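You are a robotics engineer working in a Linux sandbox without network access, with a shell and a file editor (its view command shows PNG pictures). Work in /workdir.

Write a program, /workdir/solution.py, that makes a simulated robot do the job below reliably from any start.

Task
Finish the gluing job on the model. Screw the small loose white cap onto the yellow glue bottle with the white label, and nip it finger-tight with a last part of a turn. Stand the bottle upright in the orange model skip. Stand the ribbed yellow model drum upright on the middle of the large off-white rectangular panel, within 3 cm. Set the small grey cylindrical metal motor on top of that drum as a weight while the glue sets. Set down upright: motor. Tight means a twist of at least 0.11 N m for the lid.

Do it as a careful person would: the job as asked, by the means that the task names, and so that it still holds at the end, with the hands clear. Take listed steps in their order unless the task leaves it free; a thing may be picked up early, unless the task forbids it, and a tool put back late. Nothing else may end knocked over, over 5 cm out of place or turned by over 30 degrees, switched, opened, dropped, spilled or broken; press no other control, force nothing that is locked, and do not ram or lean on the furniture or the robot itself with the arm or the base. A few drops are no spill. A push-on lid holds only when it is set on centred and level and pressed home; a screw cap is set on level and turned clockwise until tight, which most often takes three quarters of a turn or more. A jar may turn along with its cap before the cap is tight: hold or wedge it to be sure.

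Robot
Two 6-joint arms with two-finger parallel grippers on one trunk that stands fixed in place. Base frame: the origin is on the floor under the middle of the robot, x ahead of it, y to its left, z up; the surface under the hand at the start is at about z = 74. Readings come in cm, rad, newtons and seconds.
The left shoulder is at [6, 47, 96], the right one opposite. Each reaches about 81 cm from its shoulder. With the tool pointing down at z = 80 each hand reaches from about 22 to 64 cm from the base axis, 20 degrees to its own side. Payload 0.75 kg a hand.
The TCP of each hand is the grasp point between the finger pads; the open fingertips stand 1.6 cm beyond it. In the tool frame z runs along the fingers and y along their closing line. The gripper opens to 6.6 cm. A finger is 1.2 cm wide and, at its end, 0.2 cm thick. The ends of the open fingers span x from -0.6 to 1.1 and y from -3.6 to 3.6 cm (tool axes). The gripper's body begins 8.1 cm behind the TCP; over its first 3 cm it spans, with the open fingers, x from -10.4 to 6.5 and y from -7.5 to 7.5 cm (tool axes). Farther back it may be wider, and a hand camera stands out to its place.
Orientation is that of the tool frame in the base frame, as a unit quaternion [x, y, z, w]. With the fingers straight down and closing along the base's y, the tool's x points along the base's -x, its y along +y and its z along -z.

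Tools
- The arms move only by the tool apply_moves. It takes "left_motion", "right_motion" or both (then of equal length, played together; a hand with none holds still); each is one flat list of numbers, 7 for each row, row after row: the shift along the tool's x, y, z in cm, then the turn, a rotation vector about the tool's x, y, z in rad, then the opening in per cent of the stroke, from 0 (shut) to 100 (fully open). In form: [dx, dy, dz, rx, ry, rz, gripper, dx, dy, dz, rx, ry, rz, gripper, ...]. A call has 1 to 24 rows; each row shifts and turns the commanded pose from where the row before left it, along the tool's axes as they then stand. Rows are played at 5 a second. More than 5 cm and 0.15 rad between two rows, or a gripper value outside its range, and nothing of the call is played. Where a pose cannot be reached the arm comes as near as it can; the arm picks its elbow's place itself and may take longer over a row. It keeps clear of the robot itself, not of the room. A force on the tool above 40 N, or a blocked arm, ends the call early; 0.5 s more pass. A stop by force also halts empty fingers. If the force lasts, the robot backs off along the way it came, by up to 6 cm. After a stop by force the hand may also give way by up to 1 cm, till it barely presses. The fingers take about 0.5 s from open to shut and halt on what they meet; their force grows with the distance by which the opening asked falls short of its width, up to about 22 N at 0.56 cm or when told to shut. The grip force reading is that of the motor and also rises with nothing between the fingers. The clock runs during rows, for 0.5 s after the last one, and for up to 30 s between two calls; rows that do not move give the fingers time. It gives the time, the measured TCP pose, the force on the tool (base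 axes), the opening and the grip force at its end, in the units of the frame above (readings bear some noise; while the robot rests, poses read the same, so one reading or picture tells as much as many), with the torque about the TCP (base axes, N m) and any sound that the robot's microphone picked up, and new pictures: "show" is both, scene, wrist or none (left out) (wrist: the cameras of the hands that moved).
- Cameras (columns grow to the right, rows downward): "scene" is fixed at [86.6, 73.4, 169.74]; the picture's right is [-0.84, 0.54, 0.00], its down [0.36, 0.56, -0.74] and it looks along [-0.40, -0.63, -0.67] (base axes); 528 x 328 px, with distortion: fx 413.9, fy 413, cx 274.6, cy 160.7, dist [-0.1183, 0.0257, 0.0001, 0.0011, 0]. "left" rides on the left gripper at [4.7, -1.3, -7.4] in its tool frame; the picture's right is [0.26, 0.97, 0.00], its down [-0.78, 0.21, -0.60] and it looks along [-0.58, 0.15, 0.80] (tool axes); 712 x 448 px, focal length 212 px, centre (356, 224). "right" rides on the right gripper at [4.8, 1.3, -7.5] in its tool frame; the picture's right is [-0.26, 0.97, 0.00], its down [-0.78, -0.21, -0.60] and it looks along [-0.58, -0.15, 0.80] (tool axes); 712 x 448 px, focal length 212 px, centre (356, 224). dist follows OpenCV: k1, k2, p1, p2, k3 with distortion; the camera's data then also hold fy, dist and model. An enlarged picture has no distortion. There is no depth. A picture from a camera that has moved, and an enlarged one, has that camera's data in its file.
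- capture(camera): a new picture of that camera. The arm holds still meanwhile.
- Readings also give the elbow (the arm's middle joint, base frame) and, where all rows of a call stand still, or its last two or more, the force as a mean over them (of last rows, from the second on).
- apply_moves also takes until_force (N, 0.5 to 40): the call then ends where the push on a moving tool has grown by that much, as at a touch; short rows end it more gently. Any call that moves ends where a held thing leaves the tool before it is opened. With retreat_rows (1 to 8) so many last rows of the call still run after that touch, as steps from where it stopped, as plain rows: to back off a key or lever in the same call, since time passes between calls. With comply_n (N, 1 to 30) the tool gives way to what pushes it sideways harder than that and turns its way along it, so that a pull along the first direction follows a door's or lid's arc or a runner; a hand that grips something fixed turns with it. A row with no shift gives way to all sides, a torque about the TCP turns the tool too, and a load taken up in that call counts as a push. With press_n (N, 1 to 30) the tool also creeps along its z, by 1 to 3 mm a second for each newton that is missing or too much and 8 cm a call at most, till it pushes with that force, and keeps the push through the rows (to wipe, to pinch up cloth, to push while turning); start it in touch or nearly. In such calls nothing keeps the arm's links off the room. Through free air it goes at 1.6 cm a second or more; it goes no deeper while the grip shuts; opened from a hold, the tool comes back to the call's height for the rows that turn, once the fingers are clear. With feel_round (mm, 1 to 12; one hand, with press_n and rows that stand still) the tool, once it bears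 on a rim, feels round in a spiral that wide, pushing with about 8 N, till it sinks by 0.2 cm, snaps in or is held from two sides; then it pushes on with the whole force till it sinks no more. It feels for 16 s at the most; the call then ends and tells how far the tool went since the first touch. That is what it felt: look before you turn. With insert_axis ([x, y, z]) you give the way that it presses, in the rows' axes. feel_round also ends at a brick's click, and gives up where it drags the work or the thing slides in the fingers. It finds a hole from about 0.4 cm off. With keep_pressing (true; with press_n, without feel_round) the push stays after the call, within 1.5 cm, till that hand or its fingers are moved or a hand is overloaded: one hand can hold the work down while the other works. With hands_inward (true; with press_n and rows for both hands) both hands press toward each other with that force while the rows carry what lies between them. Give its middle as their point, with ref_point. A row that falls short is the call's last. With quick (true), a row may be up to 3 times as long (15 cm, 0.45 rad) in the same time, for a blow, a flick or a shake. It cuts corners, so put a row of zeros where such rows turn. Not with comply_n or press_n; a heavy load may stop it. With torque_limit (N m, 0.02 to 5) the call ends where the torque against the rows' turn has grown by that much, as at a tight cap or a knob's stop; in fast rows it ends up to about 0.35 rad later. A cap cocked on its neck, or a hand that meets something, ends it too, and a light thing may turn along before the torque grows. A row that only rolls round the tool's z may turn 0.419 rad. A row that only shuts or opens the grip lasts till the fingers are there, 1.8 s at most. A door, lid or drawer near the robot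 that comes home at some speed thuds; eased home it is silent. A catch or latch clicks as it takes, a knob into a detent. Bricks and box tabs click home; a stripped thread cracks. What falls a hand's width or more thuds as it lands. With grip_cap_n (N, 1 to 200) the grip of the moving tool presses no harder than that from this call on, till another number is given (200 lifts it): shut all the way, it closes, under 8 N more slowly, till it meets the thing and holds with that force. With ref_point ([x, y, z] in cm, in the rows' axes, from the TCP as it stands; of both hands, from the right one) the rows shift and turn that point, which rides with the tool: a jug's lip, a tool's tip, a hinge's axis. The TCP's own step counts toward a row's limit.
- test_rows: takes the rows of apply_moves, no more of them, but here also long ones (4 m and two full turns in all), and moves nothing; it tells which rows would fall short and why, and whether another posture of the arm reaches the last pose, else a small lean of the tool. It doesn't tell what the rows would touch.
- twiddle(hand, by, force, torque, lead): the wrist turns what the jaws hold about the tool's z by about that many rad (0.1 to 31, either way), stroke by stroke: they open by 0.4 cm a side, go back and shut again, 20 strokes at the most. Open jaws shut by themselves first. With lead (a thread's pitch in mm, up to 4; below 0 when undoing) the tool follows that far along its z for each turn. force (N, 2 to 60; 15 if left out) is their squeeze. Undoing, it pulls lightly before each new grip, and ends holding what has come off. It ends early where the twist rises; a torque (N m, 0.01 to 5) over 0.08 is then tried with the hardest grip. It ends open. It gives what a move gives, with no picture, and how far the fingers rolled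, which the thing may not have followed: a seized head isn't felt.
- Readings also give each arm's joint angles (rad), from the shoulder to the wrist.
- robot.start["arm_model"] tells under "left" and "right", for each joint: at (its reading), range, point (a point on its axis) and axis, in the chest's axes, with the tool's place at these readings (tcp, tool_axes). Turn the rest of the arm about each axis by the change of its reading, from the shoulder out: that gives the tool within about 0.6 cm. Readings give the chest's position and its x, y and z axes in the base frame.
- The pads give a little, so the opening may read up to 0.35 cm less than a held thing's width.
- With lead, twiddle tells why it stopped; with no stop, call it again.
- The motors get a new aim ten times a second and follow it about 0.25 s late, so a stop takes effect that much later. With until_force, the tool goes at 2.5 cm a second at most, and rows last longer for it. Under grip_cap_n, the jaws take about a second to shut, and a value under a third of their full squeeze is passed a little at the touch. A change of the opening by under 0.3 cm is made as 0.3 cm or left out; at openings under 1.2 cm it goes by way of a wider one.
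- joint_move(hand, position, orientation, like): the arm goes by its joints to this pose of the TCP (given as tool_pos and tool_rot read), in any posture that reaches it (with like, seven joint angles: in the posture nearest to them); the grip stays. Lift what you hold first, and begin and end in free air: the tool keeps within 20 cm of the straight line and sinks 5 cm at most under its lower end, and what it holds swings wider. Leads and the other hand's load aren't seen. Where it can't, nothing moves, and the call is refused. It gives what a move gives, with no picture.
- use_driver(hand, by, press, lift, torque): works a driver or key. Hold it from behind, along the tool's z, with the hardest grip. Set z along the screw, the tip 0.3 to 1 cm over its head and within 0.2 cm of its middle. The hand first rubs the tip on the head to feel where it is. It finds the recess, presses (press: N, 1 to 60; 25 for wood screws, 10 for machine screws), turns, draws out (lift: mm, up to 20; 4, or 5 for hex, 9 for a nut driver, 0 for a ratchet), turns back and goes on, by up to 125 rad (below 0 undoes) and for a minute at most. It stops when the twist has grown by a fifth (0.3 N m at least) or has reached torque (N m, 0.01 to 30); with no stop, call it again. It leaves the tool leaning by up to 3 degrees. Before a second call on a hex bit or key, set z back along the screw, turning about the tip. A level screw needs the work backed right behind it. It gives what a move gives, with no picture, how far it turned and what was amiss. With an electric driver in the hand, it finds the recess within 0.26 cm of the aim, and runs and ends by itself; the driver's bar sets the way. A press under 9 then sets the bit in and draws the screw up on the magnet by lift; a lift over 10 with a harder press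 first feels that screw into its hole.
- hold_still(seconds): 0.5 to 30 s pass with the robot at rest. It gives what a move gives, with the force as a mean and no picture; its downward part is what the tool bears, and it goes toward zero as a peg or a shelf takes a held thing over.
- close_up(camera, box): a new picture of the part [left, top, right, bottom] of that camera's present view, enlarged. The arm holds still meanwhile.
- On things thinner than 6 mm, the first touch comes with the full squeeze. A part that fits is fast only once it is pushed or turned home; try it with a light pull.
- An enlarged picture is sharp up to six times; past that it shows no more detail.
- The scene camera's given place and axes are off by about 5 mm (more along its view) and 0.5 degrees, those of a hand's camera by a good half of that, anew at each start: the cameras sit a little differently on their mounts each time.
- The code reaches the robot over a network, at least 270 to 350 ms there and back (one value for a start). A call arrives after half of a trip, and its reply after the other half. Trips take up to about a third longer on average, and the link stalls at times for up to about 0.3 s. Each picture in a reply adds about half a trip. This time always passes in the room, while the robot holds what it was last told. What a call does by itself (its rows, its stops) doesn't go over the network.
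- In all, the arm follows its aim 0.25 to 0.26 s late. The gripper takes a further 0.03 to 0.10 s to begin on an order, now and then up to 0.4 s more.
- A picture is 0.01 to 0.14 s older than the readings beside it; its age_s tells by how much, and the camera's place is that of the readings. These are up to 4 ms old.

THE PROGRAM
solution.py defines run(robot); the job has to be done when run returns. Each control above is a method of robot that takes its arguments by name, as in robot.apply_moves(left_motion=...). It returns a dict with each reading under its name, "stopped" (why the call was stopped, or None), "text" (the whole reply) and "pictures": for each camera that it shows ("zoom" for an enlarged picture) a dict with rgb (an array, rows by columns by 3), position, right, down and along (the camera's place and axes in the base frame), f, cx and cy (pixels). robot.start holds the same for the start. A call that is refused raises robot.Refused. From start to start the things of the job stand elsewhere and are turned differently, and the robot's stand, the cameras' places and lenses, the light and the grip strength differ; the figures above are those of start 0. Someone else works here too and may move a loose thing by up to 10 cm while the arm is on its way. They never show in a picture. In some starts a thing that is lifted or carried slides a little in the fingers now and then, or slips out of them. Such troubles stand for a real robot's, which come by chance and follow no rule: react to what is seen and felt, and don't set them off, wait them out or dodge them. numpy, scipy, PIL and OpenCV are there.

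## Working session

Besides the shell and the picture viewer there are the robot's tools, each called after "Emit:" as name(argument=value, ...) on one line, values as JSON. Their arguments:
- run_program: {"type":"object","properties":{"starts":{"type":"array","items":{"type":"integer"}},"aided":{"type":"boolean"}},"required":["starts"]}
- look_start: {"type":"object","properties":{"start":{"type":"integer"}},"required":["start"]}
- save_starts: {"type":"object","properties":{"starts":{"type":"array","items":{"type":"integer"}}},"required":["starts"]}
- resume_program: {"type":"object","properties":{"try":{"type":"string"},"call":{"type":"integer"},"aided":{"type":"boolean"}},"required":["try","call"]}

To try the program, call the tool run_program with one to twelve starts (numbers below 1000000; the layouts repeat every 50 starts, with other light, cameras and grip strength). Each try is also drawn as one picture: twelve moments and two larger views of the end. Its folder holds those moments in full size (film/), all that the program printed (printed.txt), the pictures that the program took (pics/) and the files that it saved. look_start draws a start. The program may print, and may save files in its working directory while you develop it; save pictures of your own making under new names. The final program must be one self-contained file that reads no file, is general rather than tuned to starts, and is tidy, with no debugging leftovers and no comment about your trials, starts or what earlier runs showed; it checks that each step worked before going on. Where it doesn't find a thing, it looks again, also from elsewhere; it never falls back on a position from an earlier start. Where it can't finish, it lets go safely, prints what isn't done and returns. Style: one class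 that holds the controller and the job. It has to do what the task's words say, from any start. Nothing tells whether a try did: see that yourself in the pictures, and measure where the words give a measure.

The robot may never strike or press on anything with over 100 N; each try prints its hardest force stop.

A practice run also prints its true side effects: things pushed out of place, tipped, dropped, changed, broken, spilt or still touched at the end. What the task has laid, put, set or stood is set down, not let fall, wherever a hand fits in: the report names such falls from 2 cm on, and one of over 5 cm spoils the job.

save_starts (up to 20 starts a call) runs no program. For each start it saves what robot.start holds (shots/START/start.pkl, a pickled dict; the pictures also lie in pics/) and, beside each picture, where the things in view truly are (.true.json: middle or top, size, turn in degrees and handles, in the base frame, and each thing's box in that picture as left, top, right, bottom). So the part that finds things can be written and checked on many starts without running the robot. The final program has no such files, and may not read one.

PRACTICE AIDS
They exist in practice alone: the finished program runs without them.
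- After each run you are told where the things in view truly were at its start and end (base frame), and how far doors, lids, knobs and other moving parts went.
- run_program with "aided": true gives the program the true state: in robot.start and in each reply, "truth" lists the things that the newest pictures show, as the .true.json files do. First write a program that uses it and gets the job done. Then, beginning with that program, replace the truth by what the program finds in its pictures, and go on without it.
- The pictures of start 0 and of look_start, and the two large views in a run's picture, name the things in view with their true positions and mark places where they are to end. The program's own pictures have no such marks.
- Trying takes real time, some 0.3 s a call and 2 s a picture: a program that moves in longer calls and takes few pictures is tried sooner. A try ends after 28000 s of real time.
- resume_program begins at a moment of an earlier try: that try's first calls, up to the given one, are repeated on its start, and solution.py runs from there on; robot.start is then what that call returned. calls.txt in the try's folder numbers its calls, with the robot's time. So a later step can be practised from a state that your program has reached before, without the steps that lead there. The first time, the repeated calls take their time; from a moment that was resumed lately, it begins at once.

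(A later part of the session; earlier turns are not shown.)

```bash
cd /workdir && cat src/c_view.py src/d_thing.py
```

```text
# ---------------------------------------------------------------------------------------------
# Pictures and the map of the bench

def make_view(picture, axes=None, position=None):
    """An undistorted picture with its camera; axes has the columns right, down and along."""
    if axes is None:
        axes = Rotation.from_matrix(np.array([picture[key] for key in ("right", "down", "along")]).T).as_matrix()
        position = np.array(picture["position"], float)
    rgb = np.ascontiguousarray(picture["rgb"])
    return SimpleNamespace(rgb=rgb, axes=axes, position=position, f=float(picture["f"]),
                           centre=np.array([picture["cx"], picture["cy"]]) - 0.5,
                           size=np.array(rgb.shape[1::-1]), clear=np.ones(rgb.shape[:2], np.uint8),
                           bench=None, colours=None, likeness={})


def project(view, points):
    local = (points - view.position) @ view.axes
    depth = np.where(local[..., 2:] > 0.2, local[..., 2:], 1e-3)
    return np.clip(view.f * local[..., :2] / depth + view.centre, -2e4, 2e4)


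def sample(image, pixels, nearest=False):
    """Values of an image at any array of pixel positions; zero outside it."""
    flat = pixels.reshape(-1, 2).astype(np.float32)
    rows = len(flat) // 1024 + 1
    grid = np.zeros((rows * 1024, 2), np.float32)
    grid[:len(flat)] = flat
    values = cv2.remap(image, grid.reshape(rows, 1024, 2), None, cv2.INTER_NEAREST if nearest else cv2.INTER_LINEAR)
    return values.reshape((rows * 1024,) + image.shape[2:])[:len(flat)].reshape(pixels.shape[:-1] + image.shape[2:])


def blank_out(mask, view, points, margin):
    """Clear the part of a mask that a convex body covers in a view."""
    points = points[(points - view.position) @ view.axes[:, 2] > 0.5]
    if len(points) >= 3:
        hull = cv2.convexHull(project(view, points).astype(np.int32))
        cv2.fillConvexPoly(mask, hull, 0)
        cv2.polylines(mask, [hull], True, 0, max(1, int(2 * margin)))


def masked(view, bodies):
    """A copy of a view without what these convex bodies cover."""
    copy = SimpleNamespace(**{**vars(view), "clear": view.clear.copy(), "colours": colour_classes(view), "likeness": {}})
    for body in bodies:
        blank_out(copy.clear, view, body, 1)
    return copy


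def zoom_box(pixels, size):
    """The box of an enlarged picture that holds these pixels."""
    half = size / 2 * np.clip((np.ptp(pixels, axis=0) / size).max(), 1 / 6, 1 / 1.5)
    middle = np.clip((pixels.min(0) + pixels.max(0)) / 2, half, size - half)
    return [int(round(value)) for value in (*(middle - half), *(middle + half))]


def map_points(cells):
    return on_bench(MAP_CORNER + MAP_CELL * np.asarray(cells))


def bench_texture(view):
    """The view's bench texture on the cells of the map, and how well it is seen at each."""
    if view.bench is None:
        smooth = cv2.GaussianBlur(view.rgb, (0, 0), 1.2).astype(np.float32)
        value = smooth.max(2)
        other = ((value - smooth.min(2)) / (value + 15) > 0.33) | (value > 160)
        other = cv2.morphologyEx(other.astype(np.uint8), cv2.MORPH_OPEN, np.ones((5, 5), np.uint8))
        bare = (1 - cv2.dilate(other, np.ones((7, 7), np.uint8))) * view.clear
        bare[:2], bare[-2:], bare[:, :2], bare[:, -2:] = 0, 0, 0, 0
        view.bench = np.log(view.rgb.astype(np.float32).mean(2) + 8), bare.astype(np.float32)
    corner = np.c_[MAP_CELL * np.eye(3)[:, :2], map_points([0, 0]) - view.position]
    lens = np.array([[view.f, 0, view.centre[0]], [0, view.f, view.centre[1]], [0, 0, 1]])
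    to_pixels = (lens @ view.axes.T @ corner)[:, [1, 0, 2]]
    shade, bare = (cv2.warpPerspective(image, to_pixels, MAP_SHAPE[::-1], flags=flag | cv2.WARP_INVERSE_MAP)
                   for image, flag in zip(view.bench, (cv2.INTER_LINEAR, cv2.INTER_NEAREST)))
    row, column = np.ogrid[:MAP_SHAPE[0], :MAP_SHAPE[1]]
    depth = np.maximum(to_pixels[2, 0] * column + to_pixels[2, 1] * row + to_pixels[2, 2], 1e-3)
    detail = MAP_CELL * view.f * np.sqrt((view.position[2] - BENCH_Z) / depth ** 3)
    bare *= (depth > 1) & (detail > 0.22)
    fine, coarse = (cv2.GaussianBlur(shade * bare, (0, 0), width) / (cv2.GaussianBlur(bare, (0, 0), width) + 1e-4)
                    for width in (1.2, 7))
    return np.tanh((fine - coarse) * bare / 0.08), (bare * np.minimum(detail, 1.2) ** 2).astype(np.float32)


def merge_textures(layers):
    weight = sum(seen for _, seen in layers)
    return sum(texture * seen for texture, seen in layers) / np.maximum(weight, 1e-6), weight


def match_bench(bench_map, view, reach, half=14, stride=14):
    """Patches of bench that the view shares with the map: rays in the camera's frame, and map points."""
    texture, seen = bench_texture(view)
    box = (2 * half, 2 * half)
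    usable = (cv2.blur(np.float32(seen > 0), box) > 0.75) & (cv2.blur(np.float32(bench_map[1] > 0), box) > 0.45)
    pairs = []
    for i, j in itertools.product(*(range(half, size - half, stride) for size in MAP_SHAPE)):
        if not usable[i, j]:
            continue
        top, left = max(0, i - half - reach), max(0, j - half - reach)
        fit = cv2.matchTemplate(bench_map[0][top:i + half + reach, left:j + half + reach],
                                texture[i - half:i + half, j - half:j + half], cv2.TM_CCOEFF_NORMED)
        a, b = np.unravel_index(fit.argmax(), fit.shape)
        if fit[a, b] > 0.5 and 0 < a < fit.shape[0] - 1 and 0 < b < fit.shape[1] - 1:
            pairs.append([i, j, top + half + a + peak_offset(*fit[a - 1:a + 2, b]),
                          left + half + b + peak_offset(*fit[a, b - 1:b + 2])])
    pairs = np.array(pairs).reshape(-1, 4) - 0.5
    return (map_points(pairs[:, :2]) - view.position) @ view.axes, map_points(pairs[:, 2:])


def peak_offset(before, peak, after):
    return 0.5 * (before - after) / np.minimum(before - 2 * peak + after, -1e-9)


def bench_hits(rays, axes, position):
    rays = rays @ axes.T
    return position + rays * (BENCH_Z - position[2]) / np.minimum(rays[:, 2:], -1e-3)


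def register(view, bench_map, doubt):
    """Correct a view's pose by the bench's texture. doubt is how far off, in cm on the bench, it may be.
    Gives the covariance of the pose, or None, with the view unchanged, where too little matches."""
    first_axes, first_position = view.axes, view.position
    for reach in [reach for reach in (40, 10) if reach * MAP_CELL < 3 * doubt] + [4]:
        rays, points = match_bench(bench_map, view, reach)
        good = np.ones(len(rays), bool)
        if reach > 4 and len(rays) >= 12:
            hits = bench_hits(rays, view.axes, view.position)
            good = cv2.findHomography(hits[:, :2], points[:, :2], cv2.RANSAC, 0.3, maxIters=4000)[1].ravel() > 0
        if good.sum() < 12:
            break

        def misses(change):
            hits = bench_hits(rays[good], turn(change[3:]) @ view.axes, view.position + change[:3])
            return np.r_[(hits - points[good])[:, :2].ravel() / 0.06, change[:3] / doubt, change[3:] * 30 / doubt]
        result = least_squares(misses, np.zeros(6), loss="cauchy")
        view.axes, view.position = turn(result.x[3:]) @ view.axes, view.position + result.x[:3]
        close = norm((bench_hits(rays, view.axes, view.position) - points)) < 0.15
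        if reach == 4 and close.sum() >= max(12, 0.5 * len(close)):
            return 4 * np.linalg.inv(result.jac.T @ result.jac) + np.diag([0.01 ** 2] * 3 + [0.0005 ** 2] * 3)
    view.axes, view.position = first_axes, first_position
    return None


def bare_bench(scene_map, hand_views):
    """The cells of the map where two cameras agree on the bench's texture and nothing lies."""
    places = map_points(np.dstack(np.mgrid[:MAP_SHAPE[0], :MAP_SHAPE[1]]))
    layers = [bench_texture(view) for view in hand_views]
    agreed, litter = np.zeros(MAP_SHAPE, np.uint8), np.ones(MAP_SHAPE, np.float32)
    for index, view in enumerate(hand_views):
        rays, points = match_bench(merge_textures([scene_map] + layers[:index] + layers[index + 1:]), view, 4)
        agreed[cells_of(points[norm(bench_hits(rays, view.axes, view.position) - points) < 0.15])] = 1
        pixels = project(view, places)
        coloured = sample(likeness(view, ("yellow", "orange", "white")), pixels)
        litter = np.where(sample(view.clear, pixels, nearest=True), np.minimum(litter, coloured), litter)
    agreed = cv2.dilate(cv2.morphologyEx(agreed, cv2.MORPH_CLOSE, np.ones((31, 31))), np.ones((15, 15)))
    return agreed * (cv2.blur(litter, (6, 6)) < 0.3)


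def scene_tilt(scene, bench_map, hand_views):
    """The turn of the scene camera by which its view of the bench best agrees with the hands' views."""
    matches = [match_bench(bench_map, view, 5) for view in hand_views]

    def misses(change):
        tilted = turn([*change[:2], 0])
        result = [change[:2] / 0.01, change[2:] / 10]
        for view, (rays, points), own in zip(hand_views, matches, change[2:].reshape(-1, 6)):
            hits = bench_hits(rays, turn(own[3:]) @ view.axes, view.position + own[:3])
            result.append((hits - bench_hits(points - scene.position, tilted, scene.position))[:, :2].ravel() / 0.06)
        return np.concatenate(result)
    change = least_squares(misses, np.zeros(2 + 6 * len(hand_views)), loss="cauchy", x_scale="jac", max_nfev=30).x
    return turn([*change[:2], 0])


def locate_camera(arm, views):
    """The camera's place in the tool's frame, from the outlines of the open fingers in its pictures."""
    points, steps = [], []
    for side in (-1, 1):
        for start, end, first, last, count in PAD_EDGES + [FAR_BACK_EDGE if side == arm.side else NEAR_BACK_EDGE]:
            start, end = (np.array(point) * [1, side, 1] + [0, side * STROKE / 2, 0] for point in (start, end))
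            points.extend(start + (end - start) * part for part in np.linspace(first, last, count))
            steps.extend([(end - start) * 0.01] * count)
    points, steps = np.array(points), np.array(steps)
    lens = SimpleNamespace(position=np.zeros(3), axes=arm.camera_axes, f=views[0].f, centre=views[0].centre)

    def contrast(slopes, places):
        pixels = project(lens, points - places[:, None])
        along = project(lens, points + steps - places[:, None]) - pixels
        across = along[..., ::-1] * [1, -1] / norm(along)[..., None]
        return sum(np.tanh(np.abs((sample(slope, pixels) * across).sum(-1)) / 0.06).mean(1) for slope in slopes)

    def slopes_at(blur):
        shades = (cv2.GaussianBlur(np.log(view.rgb.astype(np.float32).mean(2) + 8), (0, 0), blur) for view in views)
        return [np.dstack(np.gradient(shade)[::-1]) * blur for shade in shades]
    places = arm.camera + np.array(list(itertools.product(np.linspace(-1, 1, 21), repeat=3)))
    best = places[contrast(slopes_at(1.6), places).argmax()]
    slopes = slopes_at(1.0)
    result = minimize(lambda place: -contrast(slopes, place[None])[0], best, method="Nelder-Mead",
                      options={"initial_simplex": best + 0.06 * np.vstack([np.zeros(3), np.eye(3)]), "xatol": 0.003})
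    return result.x



# ---------------------------------------------------------------------------------------------
# Finding and measuring the things

def lathe(*profile):
    """The corners of a round, convex part, from pairs of height and radius."""
    angles = np.linspace(0, 2 * math.pi, 48, endpoint=False)
    return np.array([[radius * math.cos(a), radius * math.sin(a), z] for z, radius in profile for a in angles])


def block(*levels):
    """The corners of a square-cut, convex part, from triples of height, half length and half width."""
    return np.array([[x * a, y * b, z] for z, x, y in levels for a in (-1, 1) for b in (-1, 1)])


def make_thing(name, colours, telling, grip_height, *parts, cut=False):
    """A thing's frame has its origin in the middle of its foot. telling is the score of a fit that sets it
    apart from the clutter. The lower rim of a cut one is no true edge."""
    corners = np.vstack(parts)
    return SimpleNamespace(name=name, colours=colours, telling=telling, grip_height=grip_height, parts=list(parts),
                           round=grip_height is not None, height=corners[:, 2].max(), half=corners[:, :2].max(0),
                           middle=(parts[0].min(0) + parts[0].max(0)) / 2, edges_from=corners[:, 2].min() + cut * 0.01,
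                           position=None, axes=np.eye(3))


def make_things():
    """The things of the job, and last the part of the bottle above its label."""
    shoulder = [(6.2, 2.02), (6.5, 2.02), (7.0, 1.89), (7.5, 1.47), (7.95, 1.05)]
    neck = lathe((7.9, 0.8), (NECK_TOP, 0.8))
    return [make_thing("panel", ("white",), 0.68, None, block((0, 7.95, 4.95), (0.8, 7.95, 4.95))),
            make_thing("skip", ("orange", "white"), 0.55, None,
                       block((0, 4.0, 2.85), (4.55, 5.35, 3.25), (4.55, 4.95, 3.95))),
            make_thing("drum", ("yellow",), 0.7, 4.3, lathe((0, 2.1), (6.3, 2.1))),
            make_thing("bottle", ("yellow", "white"), 0.66, 5.4, lathe((0, 1.77), (0.25, 2.02), *shoulder), neck),
            make_thing("motor", ("green", "white"), 0.6, 3.6,
                       lathe((0, 1.84), (4.95, 1.84)), lathe((4.95, 1.1), (5.6, 0.45))),
            make_thing("cap", ("white",), 0.72, 1.0, lathe((0, 1.1), (1.48, 1.1), (1.6, 1.03))),
            make_thing("neck", ("yellow",), FAIR, HOLD_HEIGHT, lathe(*shoulder), neck, cut=True)]


def colour_classes(view):
    """How much each pixel looks yellow, orange, white or grey-green, judged against the bench's grey."""
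    if view.colours is None:
        rgb = cv2.GaussianBlur(view.rgb, (0, 0), 0.8).astype(np.float32)
        few = rgb[::4, ::4][view.clear[::4, ::4] > 0]
        grey = few[(np.ptp(few, axis=1) < 0.3 * few.max(1) + 4) & (few.max(1) < 130) & (few.max(1) > 20)]
        bench = np.median(grey, axis=0) if len(grey) > 200 else np.array([64, 60, 54.0])
        value = rgb.max(2)
        tint = bench / bench.mean() / BENCH_TINT
        red, green, blue = np.moveaxis(rgb / (1 + (tint - 1) * ramp(value, 255, 235)[..., None]), 2, 0)
        colour = (np.maximum(red, green) - blue) / (value + 10)
        hue = (green - blue) / np.maximum(red - blue, 1)
        view.colours = {
            "yellow": ramp(colour, 0.3, 0.45) * ramp(hue, 0.58, 0.68)
            + ramp(colour, 0.08, 0.16) * ramp(np.minimum(red, green), 225, 240),
            "orange": ramp(colour + 0.25 * ramp(value, 170, 220), 0.45, 0.6) * ramp(hue, 0.7, 0.6),
            "white": ramp(np.abs(colour), 0.33, 0.22) * ramp(value - bench.max(), 5, 80),
            "green": ramp((green - red) / (value + 10), -0.01, 0.03) * ramp(colour, 0.4, 0.3) * ramp(colour, 0.0, 0.04)}
        view.colours = {name: np.minimum(image, 1).astype(np.float32) for name, image in view.colours.items()}
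    return view.colours


def likeness(view, colours):
    if colours not in view.likeness:
        view.likeness[colours] = np.maximum.reduce([colour_classes(view)[name] for name in colours]) * view.clear
    return view.likeness[colours]


def outline(view, thing, position, axes, count=90):
    """Points, in the thing's frame, that lie on its outline in a view, and the outward normals there."""
    hulls = []
    for part in thing.parts:
        pixels = project(view, position + part @ axes.T)
        order = cv2.convexHull(pixels.astype(np.float32), returnPoints=False).ravel()
        order = np.r_[order, order[0]]
        hulls.append((part[order], pixels[order], np.diff(pixels[order], axis=0)))
    spacing = sum(norm(sides).sum() for _, _, sides in hulls) / count + 1e-6
    points, normals = [], []
    for corners, pixels, sides in hulls:
        way = np.r_[0, np.cumsum(norm(sides) + 1e-9)]
        stops = np.interp(np.arange(spacing / 2, way[-1], spacing), way, np.arange(len(way)))
        side, part = stops.astype(int), (stops % 1)[:, None]
        places = pixels[side] + sides[side] * part
        shown = np.ones(len(side), bool)
        for _, other, other_sides in hulls:
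            if other is not pixels:
                offsets = places[:, None] - other[:-1]
                shown &= (offsets[..., 0] * other_sides[:, 1] > offsets[..., 1] * other_sides[:, 0]).any(1)
        points.append((corners[side] + (corners[side + 1] - corners[side]) * part)[shown])
        normals.append((sides[side, ::-1] * [1, -1] / (norm(sides[side])[:, None] + 1e-9))[shown])
    return np.vstack(points), np.vstack(normals)


def find_edges(view, thing, position, axes, reach):
    """For points of the outline: where the edge lies along the normal (cm), how sure that is (0 to 1),
    and how the outline would follow a shift and a turn of the thing."""
    points, normals = outline(view, thing, position, axes)
    levers = points @ axes.T
    local = (position + levers - view.position) @ view.axes
    pixels = project(view, position + levers)
    shown = (local[:, 2] > 2) & (sample(view.clear, pixels, nearest=True) > 0) & (points[:, 2] >= thing.edges_from)
    levers, local, pixels, normals = levers[shown], local[shown], pixels[shown], normals[shown]
    scale = view.f / local[:, 2]
    step = np.maximum(reach * scale / 8, 0.5)[:, None]
    offsets = np.arange(-24, 25) * step
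    line = pixels[:, None] + normals[:, None] * offsets[..., None]
    colour, like = sample(view.rgb, line).astype(np.float32), sample(likeness(view, thing.colours), line)
    change = norm(ndimage.gaussian_filter1d(colour, 1.2, axis=1, order=1)) * 5
    inside, outside = (ndimage.uniform_filter1d(like, 5, axis=1, origin=origin) for origin in (2, -2))
    inside, outside = np.roll(inside, 1, axis=1), np.roll(outside, -1, axis=1)
    edge = np.sqrt(change / 60) * (change / (change + 12)) * inside * (1 - 0.8 * outside)
    edge *= ndimage.minimum_filter1d(sample(view.clear, line, nearest=True), 7, axis=1)
    peaks = (change[:, 1:-1] >= change[:, :-2]) & (change[:, 1:-1] > change[:, 2:])
    merit = edge[:, 1:-1] * peaks * np.exp(-0.5 * (np.arange(-23, 24) / 9) ** 2)
    row, best = np.arange(len(line)), merit.argmax(1) + 1
    found = offsets[row, best] + step[:, 0] * np.clip(peak_offset(*(change[row, best + i] for i in (-1, 0, 1))), -1, 1)
    pull = np.c_[normals, -(normals * local[:, :2]).sum(1) / local[:, 2]] @ view.axes.T
    middle = project(view, position + axes @ thing.middle)
    core, halo = middle + (pixels - middle) * 0.6, pixels + normals * (0.5 * scale[:, None] + 1)
    fill = np.subtract(*(sample(likeness(view, thing.colours), at).sum() / (sample(view.clear, at).sum() + 1)
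                         for at in (core, halo)))
    return SimpleNamespace(fill=fill, miss=found / scale, sure=ramp(merit.max(1, initial=0), 0.03, 0.4), pixel=1 / scale,
                           slope=np.c_[pull, np.cross(levers, pull)])


def fit_outline(views, thing, position, axes, doubt, reach):
    """The pose at which a thing's outline lies on the edges in the views. doubt is the covariance of
    the given pose; its score, from 0 to 1, is the part of the outline that the better views show."""
    change = np.zeros(6)
    for reach in [reach] + [fine for fine in (0.6, 0.35, 0.2) if fine <= reach] + [0.12, 0.12]:
        edges = [find_edges(view, thing, position + change[:3], turn(change[3:]) @ axes, reach) for view in views]
        miss, sure, pixel, slope = (np.concatenate([getattr(found, key) for found in edges])
                                    for key in ("miss", "sure", "pixel", "slope"))
        miss, noise = miss + slope @ change, np.hypot(0.7 * pixel, 0.04)
        for slack in (reach, reach / 2, reach / 4, reach / 4):
            weights = sure / noise ** 2 / (1 + (miss - slope @ change) ** 2 / (slack ** 2 + noise ** 2)) ** 2 / 8
            change = doubt @ np.linalg.solve((slope.T * weights) @ slope @ doubt + np.eye(6), slope.T @ (weights * miss))
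    shown = {}
    for view, found in zip(views, edges):
        if len(found.miss) > (35 if thing.round else 20):
            part = np.mean(found.sure * (np.abs(found.miss) < 0.1 + found.pixel)) * ramp(found.fill, 0.0, 0.45)
            shown[tuple(view.position)] = max(part, shown.get(tuple(view.position), 0))
    score = np.mean(sorted(shown.values())[len(shown) // 3:]) if shown else math.nan
    return SimpleNamespace(position=position + change[:3], axes=turn(change[3:]) @ axes, score=score)


def fit_upright(views, thing, position, axes):
    return fit_outline(views, thing, position, axes, np.diag([1, 1, 0, 0, 0, 0 if thing.round else 0.2]) ** 2, 0.6)


def best_of(fits, least):
    return max((fit for fit in fits if fit.score > least), key=lambda fit: fit.score, default=None)


def bodies_of(thing):
    return [thing.position + part @ thing.axes.T for part in thing.parts]


def likely_poses(views, thing, allowed):
    """Upright poses on the bench at which the views show a patch of the thing's colour and size, the best first."""
    cell = 2 * MAP_CELL
    places = map_points(np.dstack(np.mgrid[:MAP_SHAPE[0]:2, :MAP_SHAPE[1]:2]))
    span = int((norm(thing.half) + 1) / cell)
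    offsets = np.dstack(np.mgrid[-span:span + 1, -span:span + 1]) * cell
    yaws = [0.0] if thing.round else np.arange(12) * math.pi / 12
    scores = np.ones((len(yaws),) + places.shape[:2])
    body = thing.parts[0]
    wide = body[body[:, 0] > 0.95 * thing.half[0], 2]
    for height in (wide.min(), wide.max()):
        pixels = [project(view, places + height * UP) for view in views]
        layer = sum(sample(likeness(view, thing.colours), at) for view, at in zip(views, pixels))
        layer /= 0.3 + sum(sample(view.clear, at) for view, at in zip(views, pixels))
        for score, yaw in zip(scores, yaws):
            gap = (np.abs(offsets @ turn([0, 0, yaw])[:2, :2]) - thing.half).max(-1)
            gap = norm(offsets) - thing.half[0] if thing.round else gap
            inside, ring = gap < 0, (gap > 0.2) & (gap < 1)
            np.minimum(score, cv2.filter2D(layer, -1, inside / inside.sum() - ring / ring.sum()), out=score)
    best = scores.max(0)
    peaks = np.argwhere((best == ndimage.maximum_filter(best, 7)) & (best > 0.04) & allowed(places))
    peaks = sorted(map(tuple, peaks), key=lambda peak: -best[peak])
    return [(places[peak], turn([0, 0, yaws[scores[:, peak[0], peak[1]].argmax()]])) for peak in peaks]
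```

```bash
cd /workdir && cat src/e_plan.py src/g_ctrl.py
```

```text
# ---------------------------------------------------------------------------------------------
# Grasps and free room

def hand_bodies(width):
    """The convex bodies of a hand, each as eight corners in the tool's frame."""
    fingers = [finger[section:section + 2].reshape(-1, 3) for finger in finger_corners(width)
               for section in range(len(finger) - 1)]
    return fingers + [np.array(list(itertools.product(*zip(low, high)))) for low, high in HAND_BOXES]


def hand_points(width):
    """Points all over the surface of a hand, in the tool's frame."""
    points = []
    for corners in hand_bodies(width):
        counts = [int(norm(corners[step] - corners[0]) / 1.8) + 2 for step in (4, 2, 1)]
        parts = np.array(list(itertools.product(*(np.linspace(0, 1, count) for count in counts))))
        parts = parts[(parts % 1 == 0).any(1)][:, None]
        points.append(np.where(list(itertools.product((0, 1), repeat=3)), parts, 1 - parts).prod(2) @ corners)
    return np.vstack(points)


def cells_of(points):
    cells = np.rint((points[..., :2] - MAP_CORNER) / MAP_CELL).astype(int)
    return np.clip(cells[..., 0], 0, MAP_SHAPE[0] - 1), np.clip(cells[..., 1], 0, MAP_SHAPE[1] - 1)


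def height_maps(bodies):
    """How high the convex bodies stand over each cell of the map, widened by each of the MARGINS."""
    maps = [np.full(MAP_SHAPE, BENCH_Z, np.float32) for _ in MARGINS]
    for corners in sorted(bodies, key=lambda corners: corners[:, 2].max()):
        hull = cv2.convexHull(np.rint((corners[:, 1::-1] - MAP_CORNER[::-1]) / MAP_CELL).astype(np.int32))
        for heights, margin in zip(maps, MARGINS):
            cv2.fillConvexPoly(heights, hull, float(corners[:, 2].max()))
            cv2.polylines(heights, [hull], True, float(corners[:, 2].max()), int(2 * margin / MAP_CELL))
    return maps


def headroom(points, heights):
    """The least height of a set of points over a height map."""
    return (points[..., 2] - heights[cells_of(points)]).min(-1)


def bearing(arm, point):
    return math.atan2(*(point - arm.shoulder)[1::-1])


def strain(arm, position, axes):
    """How awkward a pose is for an arm: infinite where it is out of reach or twists the forearm."""
    _, shoulder, elbow, twist, bend, _ = posture(arm, position, axes)
    if not 0.68 < elbow < 2.5 or abs(twist) > 0.9 or shoulder > arm.limits[1, 1] - 0.04:
        return math.inf
    return 0.5 * abs(twist) + ramp(elbow, 1.0, 0.65) + ramp(shoulder, 1.05, 1.25) + 0.5 * ramp(abs(bend), 0.25, 0.1)


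def grasp_pose(grasp, foot):
    """The tool's pose for a grasp of an upright thing. swing turns it away from the arm's own direction."""
    axes = tool_axes(bearing(grasp.arm, foot) + grasp.swing, grasp.lean)
    lowest = ((np.array([[-0.1, 0, FINGERTIP], [0.9, 0, FINGERTIP]]) - PAD_POINT) @ axes[2]).min()
    return foot + max(grasp.height, 0.3 - lowest) * UP - axes @ PAD_POINT, axes


def grasp_cost(grasp, foot, ground):
    """How awkward a grasp is, and how near the hand and its camera's line of sight come to other things."""
    position, axes = grasp_pose(grasp, foot)
    cost = strain(grasp.arm, position, axes) + 0.4 * abs(grasp.swing)
    if cost < math.inf:
        points = position + np.vstack([hand_points(grasp.width), np.linspace(PAD_POINT, grasp.arm.camera, 9)]) @ axes.T
        cost += sum(fine for heights, fine in zip(ground, (math.inf, 1.5, 0.4)) if headroom(points, heights) < 0.1)
    return cost


def best_grasp(arm, thing, lean, foot, ground, height=None):
    """The best way for an arm to hold a thing at this place with this lean; its cost may be infinite."""
    best = None
    for swing in SWINGS:
        if best is not None and best.cost <= 0.4 * abs(swing):
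            break
        grasp = SimpleNamespace(arm=arm, lean=lean, swing=swing, height=height or thing.grip_height,
                                width=min(STROKE, 2 * thing.half[0] + 2.4))
        grasp.cost = grasp_cost(grasp, foot, ground)
        if best is None or grasp.cost < best.cost:
            best = grasp
    return best


# ---------------------------------------------------------------------------------------------
# The robot and its job

class Setback(Exception):
    """A step did not work out. The job looks at the bench again and goes on from what it finds."""


class GluingJob:
    def __init__(self, robot):
        self.robot = robot
        self.left, self.right = self.arms = [make_arm(name, robot.start) for name in ("left", "right")]
        self.reading = None
        self.take_readings(robot.start)
        for arm in self.arms:
            view = make_view(robot.start["pictures"][arm.name])
            position, axes, _ = read_pose(arm, arm.q)
            arm.camera, arm.camera_axes = (view.position - position) @ axes, axes.T @ view.axes
        self.scene_picture = robot.start["pictures"]["scene"]
        self.scene = make_view(self.scene_picture)
        self.bench_map = self.spots = None
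        *self.things, self.neck = make_things()
        self.panel, self.skip, self.drum, self.bottle, self.motor, self.cap = self.things
        self.capped = False

    # Moving

    def take_readings(self, reply):
        """Note where the joints stand; the pose readings are finer than those of the joints."""
        self.reading = reply
        for arm in self.arms:
            q = np.array(reply[arm.name + "_joint angles"])[JOINTS]
            position, axes, jacobian = read_pose(arm, q)
            read_axes = Rotation.from_quat(reply[arm.name + "_tool_rot"]).as_matrix()
            weights = np.array([0.1, 0.1, 0.1, 1, 1, 1])
            miss = np.r_[reply[arm.name + "_tool_pos"] - position, turn_vector(read_axes @ axes.T)] * weights
            jacobian = jacobian * weights[:, None]
            q = q + np.linalg.solve(jacobian.T @ jacobian + 0.3 * np.eye(6), jacobian.T @ miss)
            if arm.q is not None:
                arm.play = arm.play + arm.q - q
            arm.q, arm.width = q, reply[arm.name + "_grip_width"]

    def play_rows(self, arm, rows, aim=None, **options):
        """Play rows of six numbers with the arm's present opening. aim is where they lead the joints, and
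        with what lead. Gives why the arm stopped early, or None."""
        percent = float(np.clip(100 * arm.opening / STROKE, 0, 100))
        for first in range(0, len(rows), 24):
            motion = [float(value) for row in rows[first:first + 24] for value in (*row, percent)]
            reply = self.robot.apply_moves(**{arm.name + "_motion": motion}, **options)
            stopped = reply["stopped"] or ("out of reach" if "out of reach" in reply["text"] else None)
            if stopped:
                break
        arm.q, arm.play = aim or (arm.q, arm.play)
        self.take_readings(reply)
        if stopped or "press_n" in options:
            arm.play = SAG
        return stopped

    def follow(self, arm, path, touch=False):
        """Lead the joints along a path; in a short move through free air, learn their friction."""
        rows, play, run = rows_along(arm, path)
        reversed_, short = play * arm.play < -0.5 * arm.band ** 2, np.abs(path - arm.q).max() < 0.25
        stopped = self.play_rows(arm, rows, (path[-1], play))
        if stopped:
            raise Setback(f"the {arm.name} arm stopped: {stopped}")
        if not touch:
            shortfall = (path[-1] - arm.q) * np.sign(run) * reversed_ * short
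            arm.band = np.clip(arm.band + 0.3 * shortfall, 0.5 * JOINT_PLAY, 1.8 * JOINT_PLAY)
            arm.play = np.where(np.abs(run) > 0.002, np.sign(run) * arm.band, np.clip(arm.play, -arm.band, arm.band))

    def relax(self, arm, play=np.zeros(6)):
        """Take the push off a hand that bears on something, but for this lead of its joints."""
        (position, axes, _), (goal, goal_axes, _) = read_pose(arm, arm.q + arm.play), read_pose(arm, arm.q + play)
        row = np.r_[(goal - position) @ axes, turn_vector(axes.T @ goal_axes)] / 2
        self.play_rows(arm, [row, row], (arm.q, play))

    def roll(self, arm, angle, step, **options):
        """Turn the last joint alone. Gives why it stopped early, or None."""
        count = math.ceil(abs(angle) / step)
        aim = arm.q + [0, 0, 0, 0, 0, angle * np.sign(arm.axes[5] @ arm.tcp_axes[:, 2])], arm.play
        return self.play_rows(arm, [[0, 0, 0, 0, 0, angle / count]] * count, aim, **options)

    def pose(self, arm):
        return true_pose(arm, arm.q)[:2]

    def move(self, arm, *poses, step=2.5, touch=False):
        """Go straight from pose to pose, with a gentle start and stop."""
        poses = [self.pose(arm), *poses]
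        spins = [turn_vector(after[1] @ before[1].T) for before, after in zip(poses, poses[1:])]
        way = np.cumsum([0] + [max(norm(after[0] - before[0]) / step, norm(spin) / 0.1, 1e-3)
                               for before, after, spin in zip(poses, poses[1:], spins)])
        q, path = arm.q, []
        for stop in np.interp(eased(way[-1]) * way[-1], way, np.arange(len(way))):
            leg = min(int(stop), len(spins) - 1)
            (start, axes), end, part = poses[leg], poses[leg + 1][0], stop - leg
            q = solve_joints(arm, start + (end - start) * part, turn(spins[leg] * part) @ axes, q)
            path.append(q)
        self.follow(arm, path, touch)

    def settle(self, arm, position, axes, tolerance=0.15):
        """Go to a pose nearby, and again while friction leaves the hand short of it."""
        for _ in range(4):
            now, now_axes = self.pose(arm)
            if norm(now - position) < tolerance and norm(turn_vector(axes @ now_axes.T)[:2]) < 0.02:
                break
            self.move(arm, (position, axes), step=1.5)

    def bodies(self, *without):
        """The convex bodies of the things that are not in a hand."""
        return [body for thing in self.loose_things() if thing.position is not None
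                and all(thing is not other for other in without) for body in bodies_of(thing)]

    def ground(self, *without, hand=()):
        """Height maps of all that a hand has to keep clear of, with the bodies of the other hand if given."""
        return height_maps([PLATFORM, *self.bodies(*without), *hand])

    def ground_for(self, arm):
        return self.ground(hand=self.hand_in_place(self.other(arm)))

    def hand_in_place(self, arm):
        position, axes = self.pose(arm)
        return [position + body @ axes.T for body in hand_bodies(arm.width)]

    def other(self, arm):
        return self.left if arm is self.right else self.right

    def sweep(self, arm, goal):
        """Go straight to a posture. Rows cannot lead the wrist through its straight position, so that
        stretch is left to the robot's own joint move."""
        start, bends = arm.q, np.clip([arm.q[4], goal[4]], -0.25, 0.25)
        if bends[0] != bends[1]:
            enter, leave = (start + (goal - start) * (bend - start[4]) / (goal[4] - start[4]) for bend in bends)
            self.follow(arm, joint_path(arm, start, enter))
            position, axes, _ = read_pose(arm, leave)
            reply = self.robot.joint_move(hand=arm.name, position=position.tolist(), like=np.insert(leave, 2, 0).tolist(),
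                                          orientation=Rotation.from_matrix(axes).as_quat().tolist())
            arm.q, arm.play = leave, SAG
            self.take_readings(reply)
        self.follow(arm, joint_path(arm, arm.q, goal))

    def travel(self, arm, position, axes):
        """Bring an empty hand to a pose: up as far as needed, across by the joints, and down."""
        heights, (start, start_axes) = self.ground_for(arm)[2], self.pose(arm)
        for level in BENCH_Z + np.array([10, 13, 16, 19, 22, 26, 30]):
            ends = [np.r_[place[:2], max(place[2], level)] for place in (start, position)]
            first = solve_joints(arm, ends[0], start_axes, arm.q)
            last = solve_joints(arm, ends[1], axes, posture(arm, ends[1], axes))
            if all(headroom(place + hand_points(STROKE) @ turned.T, heights) > TRAVEL_HEIGHT
                   for place, turned, _ in (true_pose(arm, q) for q in joint_path(arm, first, last))):
                break
        if ends[0][2] > start[2]:
            self.move(arm, (ends[0], start_axes))
        self.sweep(arm, last)
        if ends[1][2] > position[2]:
            self.move(arm, (position, axes))

    def park(self, arm):
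        position = PARK * [1, arm.side, 1]
        if norm(self.pose(arm)[0] - position) > 3:
            self.travel(arm, position, tool_axes(bearing(arm, position)))

    def set_opening(self, arm, width):
        arm.opening = width
        self.play_rows(arm, [[0] * 6])

    # Looking

    def hand_view(self, arm, picture):
        position, axes = self.pose(arm)
        view = make_view(picture, axes @ arm.camera_axes, position + axes @ arm.camera)
        for body in hand_bodies(arm.width)[:-len(HAND_BOXES)]:
            blank_out(view.clear, view, position + body @ axes.T, view.f * 0.012)
        return view

    def capture(self, arm):
        return self.hand_view(arm, self.robot.capture(camera=arm.name)["pictures"][arm.name])

    def scene_view(self, points):
        """An enlarged picture from the scene camera that holds these points, without the robot's arms."""
        local = (points - self.scene.position) @ make_view(self.scene_picture).axes
        rays = local[:, :2] / local[:, 2:]
        k1, k2 = self.scene_picture.get("dist", (0, 0))[:2]
        spread = np.minimum((rays ** 2).sum(1, keepdims=True), 1.0)
        pixels = self.scene.f * rays * (1 + k1 * spread + k2 * spread ** 2) + self.scene.centre
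        picture = self.robot.close_up(camera="scene", box=zoom_box(pixels, self.scene.size))["pictures"]["zoom"]
        view = make_view(picture, self.scene.axes, self.scene.position)
        for arm in self.arms:
            position, axes = self.pose(arm)
            wrist, elbow = position - WRIST_LENGTH * axes[:, 2], np.array(self.reading[arm.name + "_elbow"])
            links = [np.vstack([end + 4 * np.vstack([np.eye(3), -np.eye(3)]) for end in (elbow, joint)])
                     for joint in (wrist, arm.shoulder)]
            for body in links + self.hand_in_place(arm):
                blank_out(view.clear, view, body, view.f * 0.002)
        return view

    def scene_views(self):
        return [self.scene_view(on_bench(list(itertools.product(xs, ys)))) for xs, ys in SCENE_TILES]

    def hand_views(self, height):
        """Pictures of the bench from both hands, which then go back to rest."""
        views = []
        for arm in self.arms:
            for x, y, lean in LOOKOUTS:
                self.travel(arm, np.array([x, y * arm.side, height]), tool_axes(0, lean))
                views.append(self.look(arm))
            self.park(arm)
        return views

    def look(self, arm):
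        """A picture from a hand, which also corrects what is known of the hand's pose."""
        view = self.capture(arm)
        cov = register(view, self.bench_map, 1.2)
        if cov is not None:
            learn_pose(arm, view, cov)
            position, axes = self.pose(arm)
            view.position, view.axes = position + axes @ arm.camera, axes @ arm.camera_axes
        return view

    def map_bench(self):
        """Look over the bench with all three cameras, bring them into one frame and find the things."""
        shots = []
        for arm in self.arms:
            self.park(arm)
        for arm in self.arms:
            pictures = [self.robot.start["pictures"][arm.name]]
            for x, y, lean in LOOKOUTS:
                self.travel(arm, np.array([x, y * arm.side, LOOKOUT_Z]), tool_axes(0, lean))
                pictures.append(self.robot.capture(camera=arm.name)["pictures"][arm.name])
                shots.append((arm, arm.q, pictures[-1]))
            arm.camera = locate_camera(arm, [make_view(picture) for picture in pictures])
            self.park(arm)
        scene_views = self.scene_views()
        hand_views, now = [], [arm.q for arm in self.arms]
        for arm, arm.q, picture in shots:
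            hand_views.append(self.hand_view(arm, picture))
        scene_map = merge_textures([bench_texture(view) for view in scene_views])
        tilt = scene_tilt(self.scene, scene_map, [view for view in hand_views if register(view, scene_map, 4.0) is not None])
        for view in scene_views + [self.scene]:
            view.axes = tilt @ view.axes
        texture, seen = merge_textures([bench_texture(view) for view in scene_views])
        self.bench_map, matched = (texture, seen / 8), []
        for (arm, arm.q, _), view in zip(shots, hand_views):
            cov = register(view, self.bench_map, 4.0)
            if cov is not None:
                learn_pose(arm, view, cov)
                matched.append(view)
        self.left.q, self.right.q = now
        self.survey(scene_views + matched)
        bare = bare_bench(self.bench_map, matched) | (height_maps(self.bodies())[1] > BENCH_Z)
        room, inland = (ndimage.distance_transform_edt(area)[::16, ::16] * MAP_CELL
                        for area in (bare, ndimage.binary_fill_holes(bare)))
        self.spots = map_points(np.argwhere((room > 3.0) & (inland > 4.5)) * 16)
        self.bench_map = merge_textures([self.bench_map] + [bench_texture(view) for view in matched])

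    def footing(self, thing, place):
        """A place at the height of what a thing would stand on there."""
        for support, floor in ((self.panel, self.panel.height), (self.skip, SKIP_FLOOR)):
            if thing.round and support.position is not None:
                if (np.abs((place - support.position) @ support.axes)[:2] < support.half).all():
                    return on_bench(place, floor)
        return on_bench(place)

    def fit_standing(self, thing, views, position, axes):
        """Fit an upright thing near a pose, leaving out what the round things before it hide."""
        others = [other for other in self.things if other is not thing and other.round and other.position is not None]
        top, open_views = position + thing.height * UP, []
        for view in views:
            nearer = [other for other in others
                      if norm(other.position + other.height * UP - view.position) < norm(top - view.position)]
            open_views.append(masked(view, [body for other in nearer for body in bodies_of(other)]))
        return fit_upright(open_views, thing, position, axes)

    def search(self, thing, views, near=None):
        """Search the views for a thing, apart from the others. Gives the best telling fit, or None."""
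        def allowed(places):
            result = (np.abs(places - WORK_MIDDLE)[..., :2] < SEARCH_AREA).all(-1)
            if near is not None:
                result &= norm((places - near)[..., :2]) < 14
            for other in self.things:
                if other is not thing and thing.round and other.round and other.position is not None:
                    result &= norm((places - other.position)[..., :2]) > other.half[0] + 0.5
            return result
        fits = []
        for place, axes in likely_poses(views, thing, allowed)[:12 if near is None else 4]:
            fits.append(self.fit_standing(thing, views, self.footing(thing, place), axes))
            if fits[-1].score > SURE:
                break
        return best_of(fits, thing.telling)

    def find(self, thing, views, near=None):
        """Fit a thing where it was last seen or where the job puts it, or else search for it."""
        poses = [] if thing.position is None else [(thing.position, thing.axes)]
        if thing.round and near is None and self.carrier(thing).position is not None and not self.in_place(thing):
            poses.append((self.goal(thing), np.eye(3)))
        fits = [self.fit_standing(thing, views, *pose) for pose in poses]
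        if near is not None and math.isnan(fits[0].score):
            return None if thing.round else SimpleNamespace(position=thing.position, axes=thing.axes, score=0.0)
        return best_of(fits, thing.telling) or self.search(thing, views, near) or best_of(fits, FAIR)
```

```bash
cd /workdir && cat src/h_job.py
```

```text
    def survey(self, views):
        """Find all things in the views. Gives those that were not found."""
        lost = []
        for thing in self.things:
            fit = self.find(thing, views)
            if fit is None:
                lost.append(thing)
            else:
                thing.position, thing.axes = fit.position, fit.axes
        return lost

    def loose_things(self):
        return [thing for thing in self.things if all(thing is not arm.held for arm in self.arms)]

    def watch(self, arm, *needed):
        """Look from a hand and bring up to date how it holds its load and where the things in view stand.
        The needed things have to be seen, and none may have been moved."""
        view = self.look(arm)
        if arm.held is not None:
            self.measure_load(arm, view)
        for thing in self.loose_things():
            wanted, fit = any(thing is other for other in needed), self.find(thing, [view], thing.position)
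            if fit is None and wanted:
                raise Setback(f"the {thing.name} is not where it was")
            moved = fit is not None and norm(fit.position - thing.position) > 1.5
            if wanted or (moved and fit.score > SURE):
                thing.position, thing.axes = fit.position, fit.axes
                if moved:
                    raise Setback(f"the {thing.name} has been moved")

    def measure_load(self, arm, view):
        """Measure how a thing sits between the fingers; it may have slid or swung about the pads.
        Against a background of its own colour only a clear change counts."""
        thing, (position, axes) = arm.held, self.pose(arm)
        if not self.grips(arm, thing):
            raise Setback(f"the {thing.name} has slipped out of the fingers")
        thing.position, thing.axes = position + axes @ arm.load, axes @ arm.load_axes
        spread = np.zeros((6, 6))
        spread[:3, :3], spread[3:, 3:] = axes * [0.4, 0.1, 0.4], axes * [0.02, 0.08, 0.02]
        spread[:3, 3:] = np.cross(spread[3:, 3:].T, thing.position - position - axes @ PAD_POINT).T
        doubt = spread @ spread.T
        kept = fit_outline([view], thing, thing.position, thing.axes, 0.02 * doubt, 0.2)
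        slides = (0.0,) if kept.score > SURE else np.arange(0, thing.height - arm.grasp.height + 1.2, 0.7)
        fit = best_of([fit_outline([view], thing, thing.position - slide * UP, thing.axes, doubt, 0.6) for slide in slides],
                      min(SURE, max(FAIR, kept.score) + 0.2))
        if fit is not None:
            slide, thing.position, thing.axes = norm(fit.position - thing.position), fit.position, fit.axes
            arm.load, arm.load_axes = (fit.position - position) @ axes, axes.T @ fit.axes
            if slide > 0.8:
                raise Setback(f"the {thing.name} has slid in the fingers")

    def grips(self, arm, thing):
        return arm.opening == 0 and abs(arm.width - 2 * thing.half[0]) < 0.6

    # Handling things

    def grip(self, arm, thing, position, axes, tolerance=0.15):
        """Bring the open fingers exactly to a pose, and shut them on a thing."""
        self.settle(arm, position, axes, tolerance)
        if norm(self.pose(arm)[0] - position) > 0.8:
            raise Setback(f"the {arm.name} hand does not get to the {thing.name}")
        self.set_opening(arm, 0.0)
        if not self.grips(arm, thing):
            raise Setback(f"the fingers have missed the {thing.name}")

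    def reach_for(self, thing, grasp):
        """Put the open fingers round a standing thing, and shut them."""
        arm = grasp.arm
        position, axes = grasp_pose(grasp, thing.position)
        hover = (thing.height - grasp.height + 3.5) * UP
        arm.opening = grasp.width
        self.travel(arm, position + hover, axes)
        self.watch(arm, thing)
        position, axes = grasp_pose(grasp, thing.position)
        self.settle(arm, position + hover, axes, 0.4)
        self.move(arm, (position + 0.8 * UP, axes), step=1.5)
        self.watch(arm, thing)
        self.grip(arm, thing, *grasp_pose(grasp, thing.position))

    def pick_up(self, thing, grasp):
        arm = grasp.arm
        self.reach_for(thing, grasp)
        position, axes = self.pose(arm)
        arm.held, arm.grasp = thing, grasp
        arm.load, arm.load_axes = (thing.position - position) @ axes, axes.T @ thing.axes
        arm.load[1] = 0.0
        self.move(arm, (position + (CARRY_HEIGHT + 0.3) * UP, axes), step=1.0, touch=True)
        self.watch(arm)

    def carry_pose(self, grasp, foot, swing):
        """The tool's pose at which its load is upright at a place."""
        arm = grasp.arm
        axes = tool_axes(bearing(arm, foot) + swing, grasp.lean)
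        axes = turn(np.cross(axes @ arm.load_axes[:, 2], UP)) @ axes
        return foot - axes @ arm.load, axes

    def carry(self, grasp, goal, *needed):
        """Carry the load to above a goal, round the other things rather than over them, and look on the
        way. goal is a function, as each look may correct it."""
        arm = grasp.arm
        for _ in range(10):
            path = self.carry_path(grasp, goal())
            self.move(arm, *path[:7])
            self.watch(arm, *(needed if len(path) <= 7 else ()))
            if len(path) <= 7:
                return
        raise Setback(f"the {arm.held.name} did not get to its place")

    def carry_path(self, grasp, goal):
        arm = grasp.arm
        ground = [heights + EXTRA_HEIGHT * (heights > BENCH_Z) for heights in self.ground_for(arm)]
        start, axes = arm.held.position, self.pose(arm)[1]
        swing = wrap(math.atan2(-axes[0, 1], axes[1, 1]) - bearing(arm, start))
        points = np.vstack([hand_points(2 * arm.held.half[0]), arm.load + arm.held.parts[0][::3] @ arm.load_axes.T])
        detours = norm(self.spots - on_bench(start)) + norm(self.spots - on_bench(goal)) - norm((goal - start)[:2])
        best = None
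        for via in [(start + goal) / 2, *self.spots[(detours > 0.5) & (detours < 10)][::3]]:
            corners = on_bench([start, via, goal])
            way = np.r_[0, np.cumsum(norm(np.diff(corners, axis=0)) + 1e-6)]
            stops = np.linspace(0, way[-1], int(max(way[-1] / 2, abs(grasp.swing - swing) / 0.15)) + 2)
            feet = np.array([np.interp(stops, way, column) for column in corners.T]).T
            poses = [self.carry_pose(grasp, foot, angle)
                     for foot, angle in zip(feet, np.linspace(swing, grasp.swing, len(feet)))]
            lifts = np.array([CARRY_HEIGHT - headroom(place + points @ turned.T, ground[int(2 < stop < way[-1] - 2)])
                              for (place, turned), stop in zip(poses, stops)])
            lifts = ndimage.maximum_filter1d(lifts, 3)
            poses = [(place + lift * UP, turned) for (place, turned), lift in zip(poses, lifts)]
            cost = way[-1] * np.mean(1 + 0.1 * lifts ** 2) + 100 * any(strain(arm, *pose) == math.inf for pose in poses)
            if best is None or cost < best[0]:
                best = cost, poses
        return best[1]

    def set_down(self, grasp, foot):
        """Stand the load at a place below it, let go and rise."""
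        arm, thing = grasp.arm, grasp.arm.held
        position, axes = self.carry_pose(grasp, foot, grasp.swing)
        self.settle(arm, np.r_[position[:2], self.pose(arm)[0][2]], axes, 0.3)
        self.move(arm, (position + 0.7 * UP, axes), step=1.5)
        self.measure_load(arm, self.look(arm))
        position, axes = self.carry_pose(grasp, foot, grasp.swing)
        self.settle(arm, position + 0.6 * UP, axes, 0.2)
        self.move(arm, (position - 0.3 * UP, axes), step=0.6, touch=True)
        position, axes = self.pose(arm)
        thing.position, thing.axes = np.r_[(position + axes @ arm.load)[:2], foot[2]], np.eye(3)
        self.let_go(arm, grasp.width, thing.height - grasp.height + 3.5)
        self.watch(arm, thing)

    def let_go(self, arm, width, rise):
        position, axes = self.pose(arm)
        arm.held = None
        self.relax(arm)
        self.set_opening(arm, width)
        self.move(arm, (position + rise * UP, axes), step=1.5, touch=True)

    def plan_transfer(self, thing, start, goal, ground=None):
        """The best pair of grasps, of one arm and one lean, that takes a thing from start to goal."""
        best = SimpleNamespace(cost=math.inf)
        ground = ground or self.ground(thing)
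        for arm in self.arms:
            for lean in LEANS:
                cost = 3 * abs(lean)
                if cost >= best.cost:
                    break
                take = best_grasp(arm, thing, lean, start, ground)
                if cost + take.cost < best.cost:
                    leave = best_grasp(arm, thing, lean, goal, ground)
                    if cost + take.cost + leave.cost < best.cost:
                        best = SimpleNamespace(cost=cost + take.cost + leave.cost, take=take, leave=leave)
        return best

    def transfer(self, thing, plan, goal, *needed):
        self.park(self.other(plan.take.arm))
        self.pick_up(thing, plan.take)
        self.carry(plan.leave, goal, *needed)
        self.set_down(plan.leave, goal())

    def deliver(self, thing):
        """Bring a thing to its goal, or to a place on the way from which another grasp takes it there."""
        start, goal = thing.position, self.goal(thing)
        for other, place in itertools.product(self.movable(thing), (start, goal)):
            if norm((other.position - place)[:2]) < other.half[0] + (place is goal) * (thing.half[0] + 0.7):
                return self.make_room(thing, ELBOW_ROOM, place)
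        ground = self.ground(thing)
        best, stop = self.plan_transfer(thing, start, goal, ground), None
        cost = best.cost
        spots = self.free_spots(thing)[::2]
        detours = 0.03 * (norm(spots - start) + norm(spots - goal) - norm(goal - start))
        for index in np.argsort(detours):
            if RELAY_COST + detours[index] < cost and norm(spots[index] - start) > 3:
                first = self.plan_transfer(thing, start, spots[index], ground)
                total = RELAY_COST + detours[index] + first.cost
                total += self.plan_transfer(thing, spots[index], goal, ground).cost if total < cost else 0
                if total < cost:
                    cost, best, stop = total, first, spots[index]
        if cost == math.inf:
            self.make_room(thing, ELBOW_ROOM, start, goal)
        elif stop is None:
            self.transfer(thing, best, lambda: self.goal(thing), self.carrier(thing))
        else:
            self.transfer(thing, best, lambda: stop)

    def movable(self, thing):
        """The things of the job that may be moved out of a thing's way."""
        return [other for other in self.things if other.round and other is not thing and other is not self.carrier(thing)
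                and (self.carrier(other) is thing or not self.in_place(other))]

    def make_room(self, thing, room, *places):
        """Move away what stands nearest to the places at which a thing has to be handled."""
        def distance(points):
            return np.min([norm((points - place)[..., :2]) for place in places], axis=0)
        for other in sorted(self.movable(thing), key=lambda other: distance(other.position)):
            spots = self.free_spots(other)
            spots = spots[distance(spots) > room]
            if distance(other.position) < room and len(spots):
                spots = spots[np.argsort(norm(spots - other.position))[:24:2]]
                plan, spot = min(((self.plan_transfer(other, other.position, spot), spot) for spot in spots),
                                 key=lambda option: option[0].cost + 0.03 * norm(option[1] - other.position))
                if plan.cost < math.inf:
                    return self.transfer(other, plan, lambda: spot)
        raise Setback(f"there is no room to move the {thing.name}")
```

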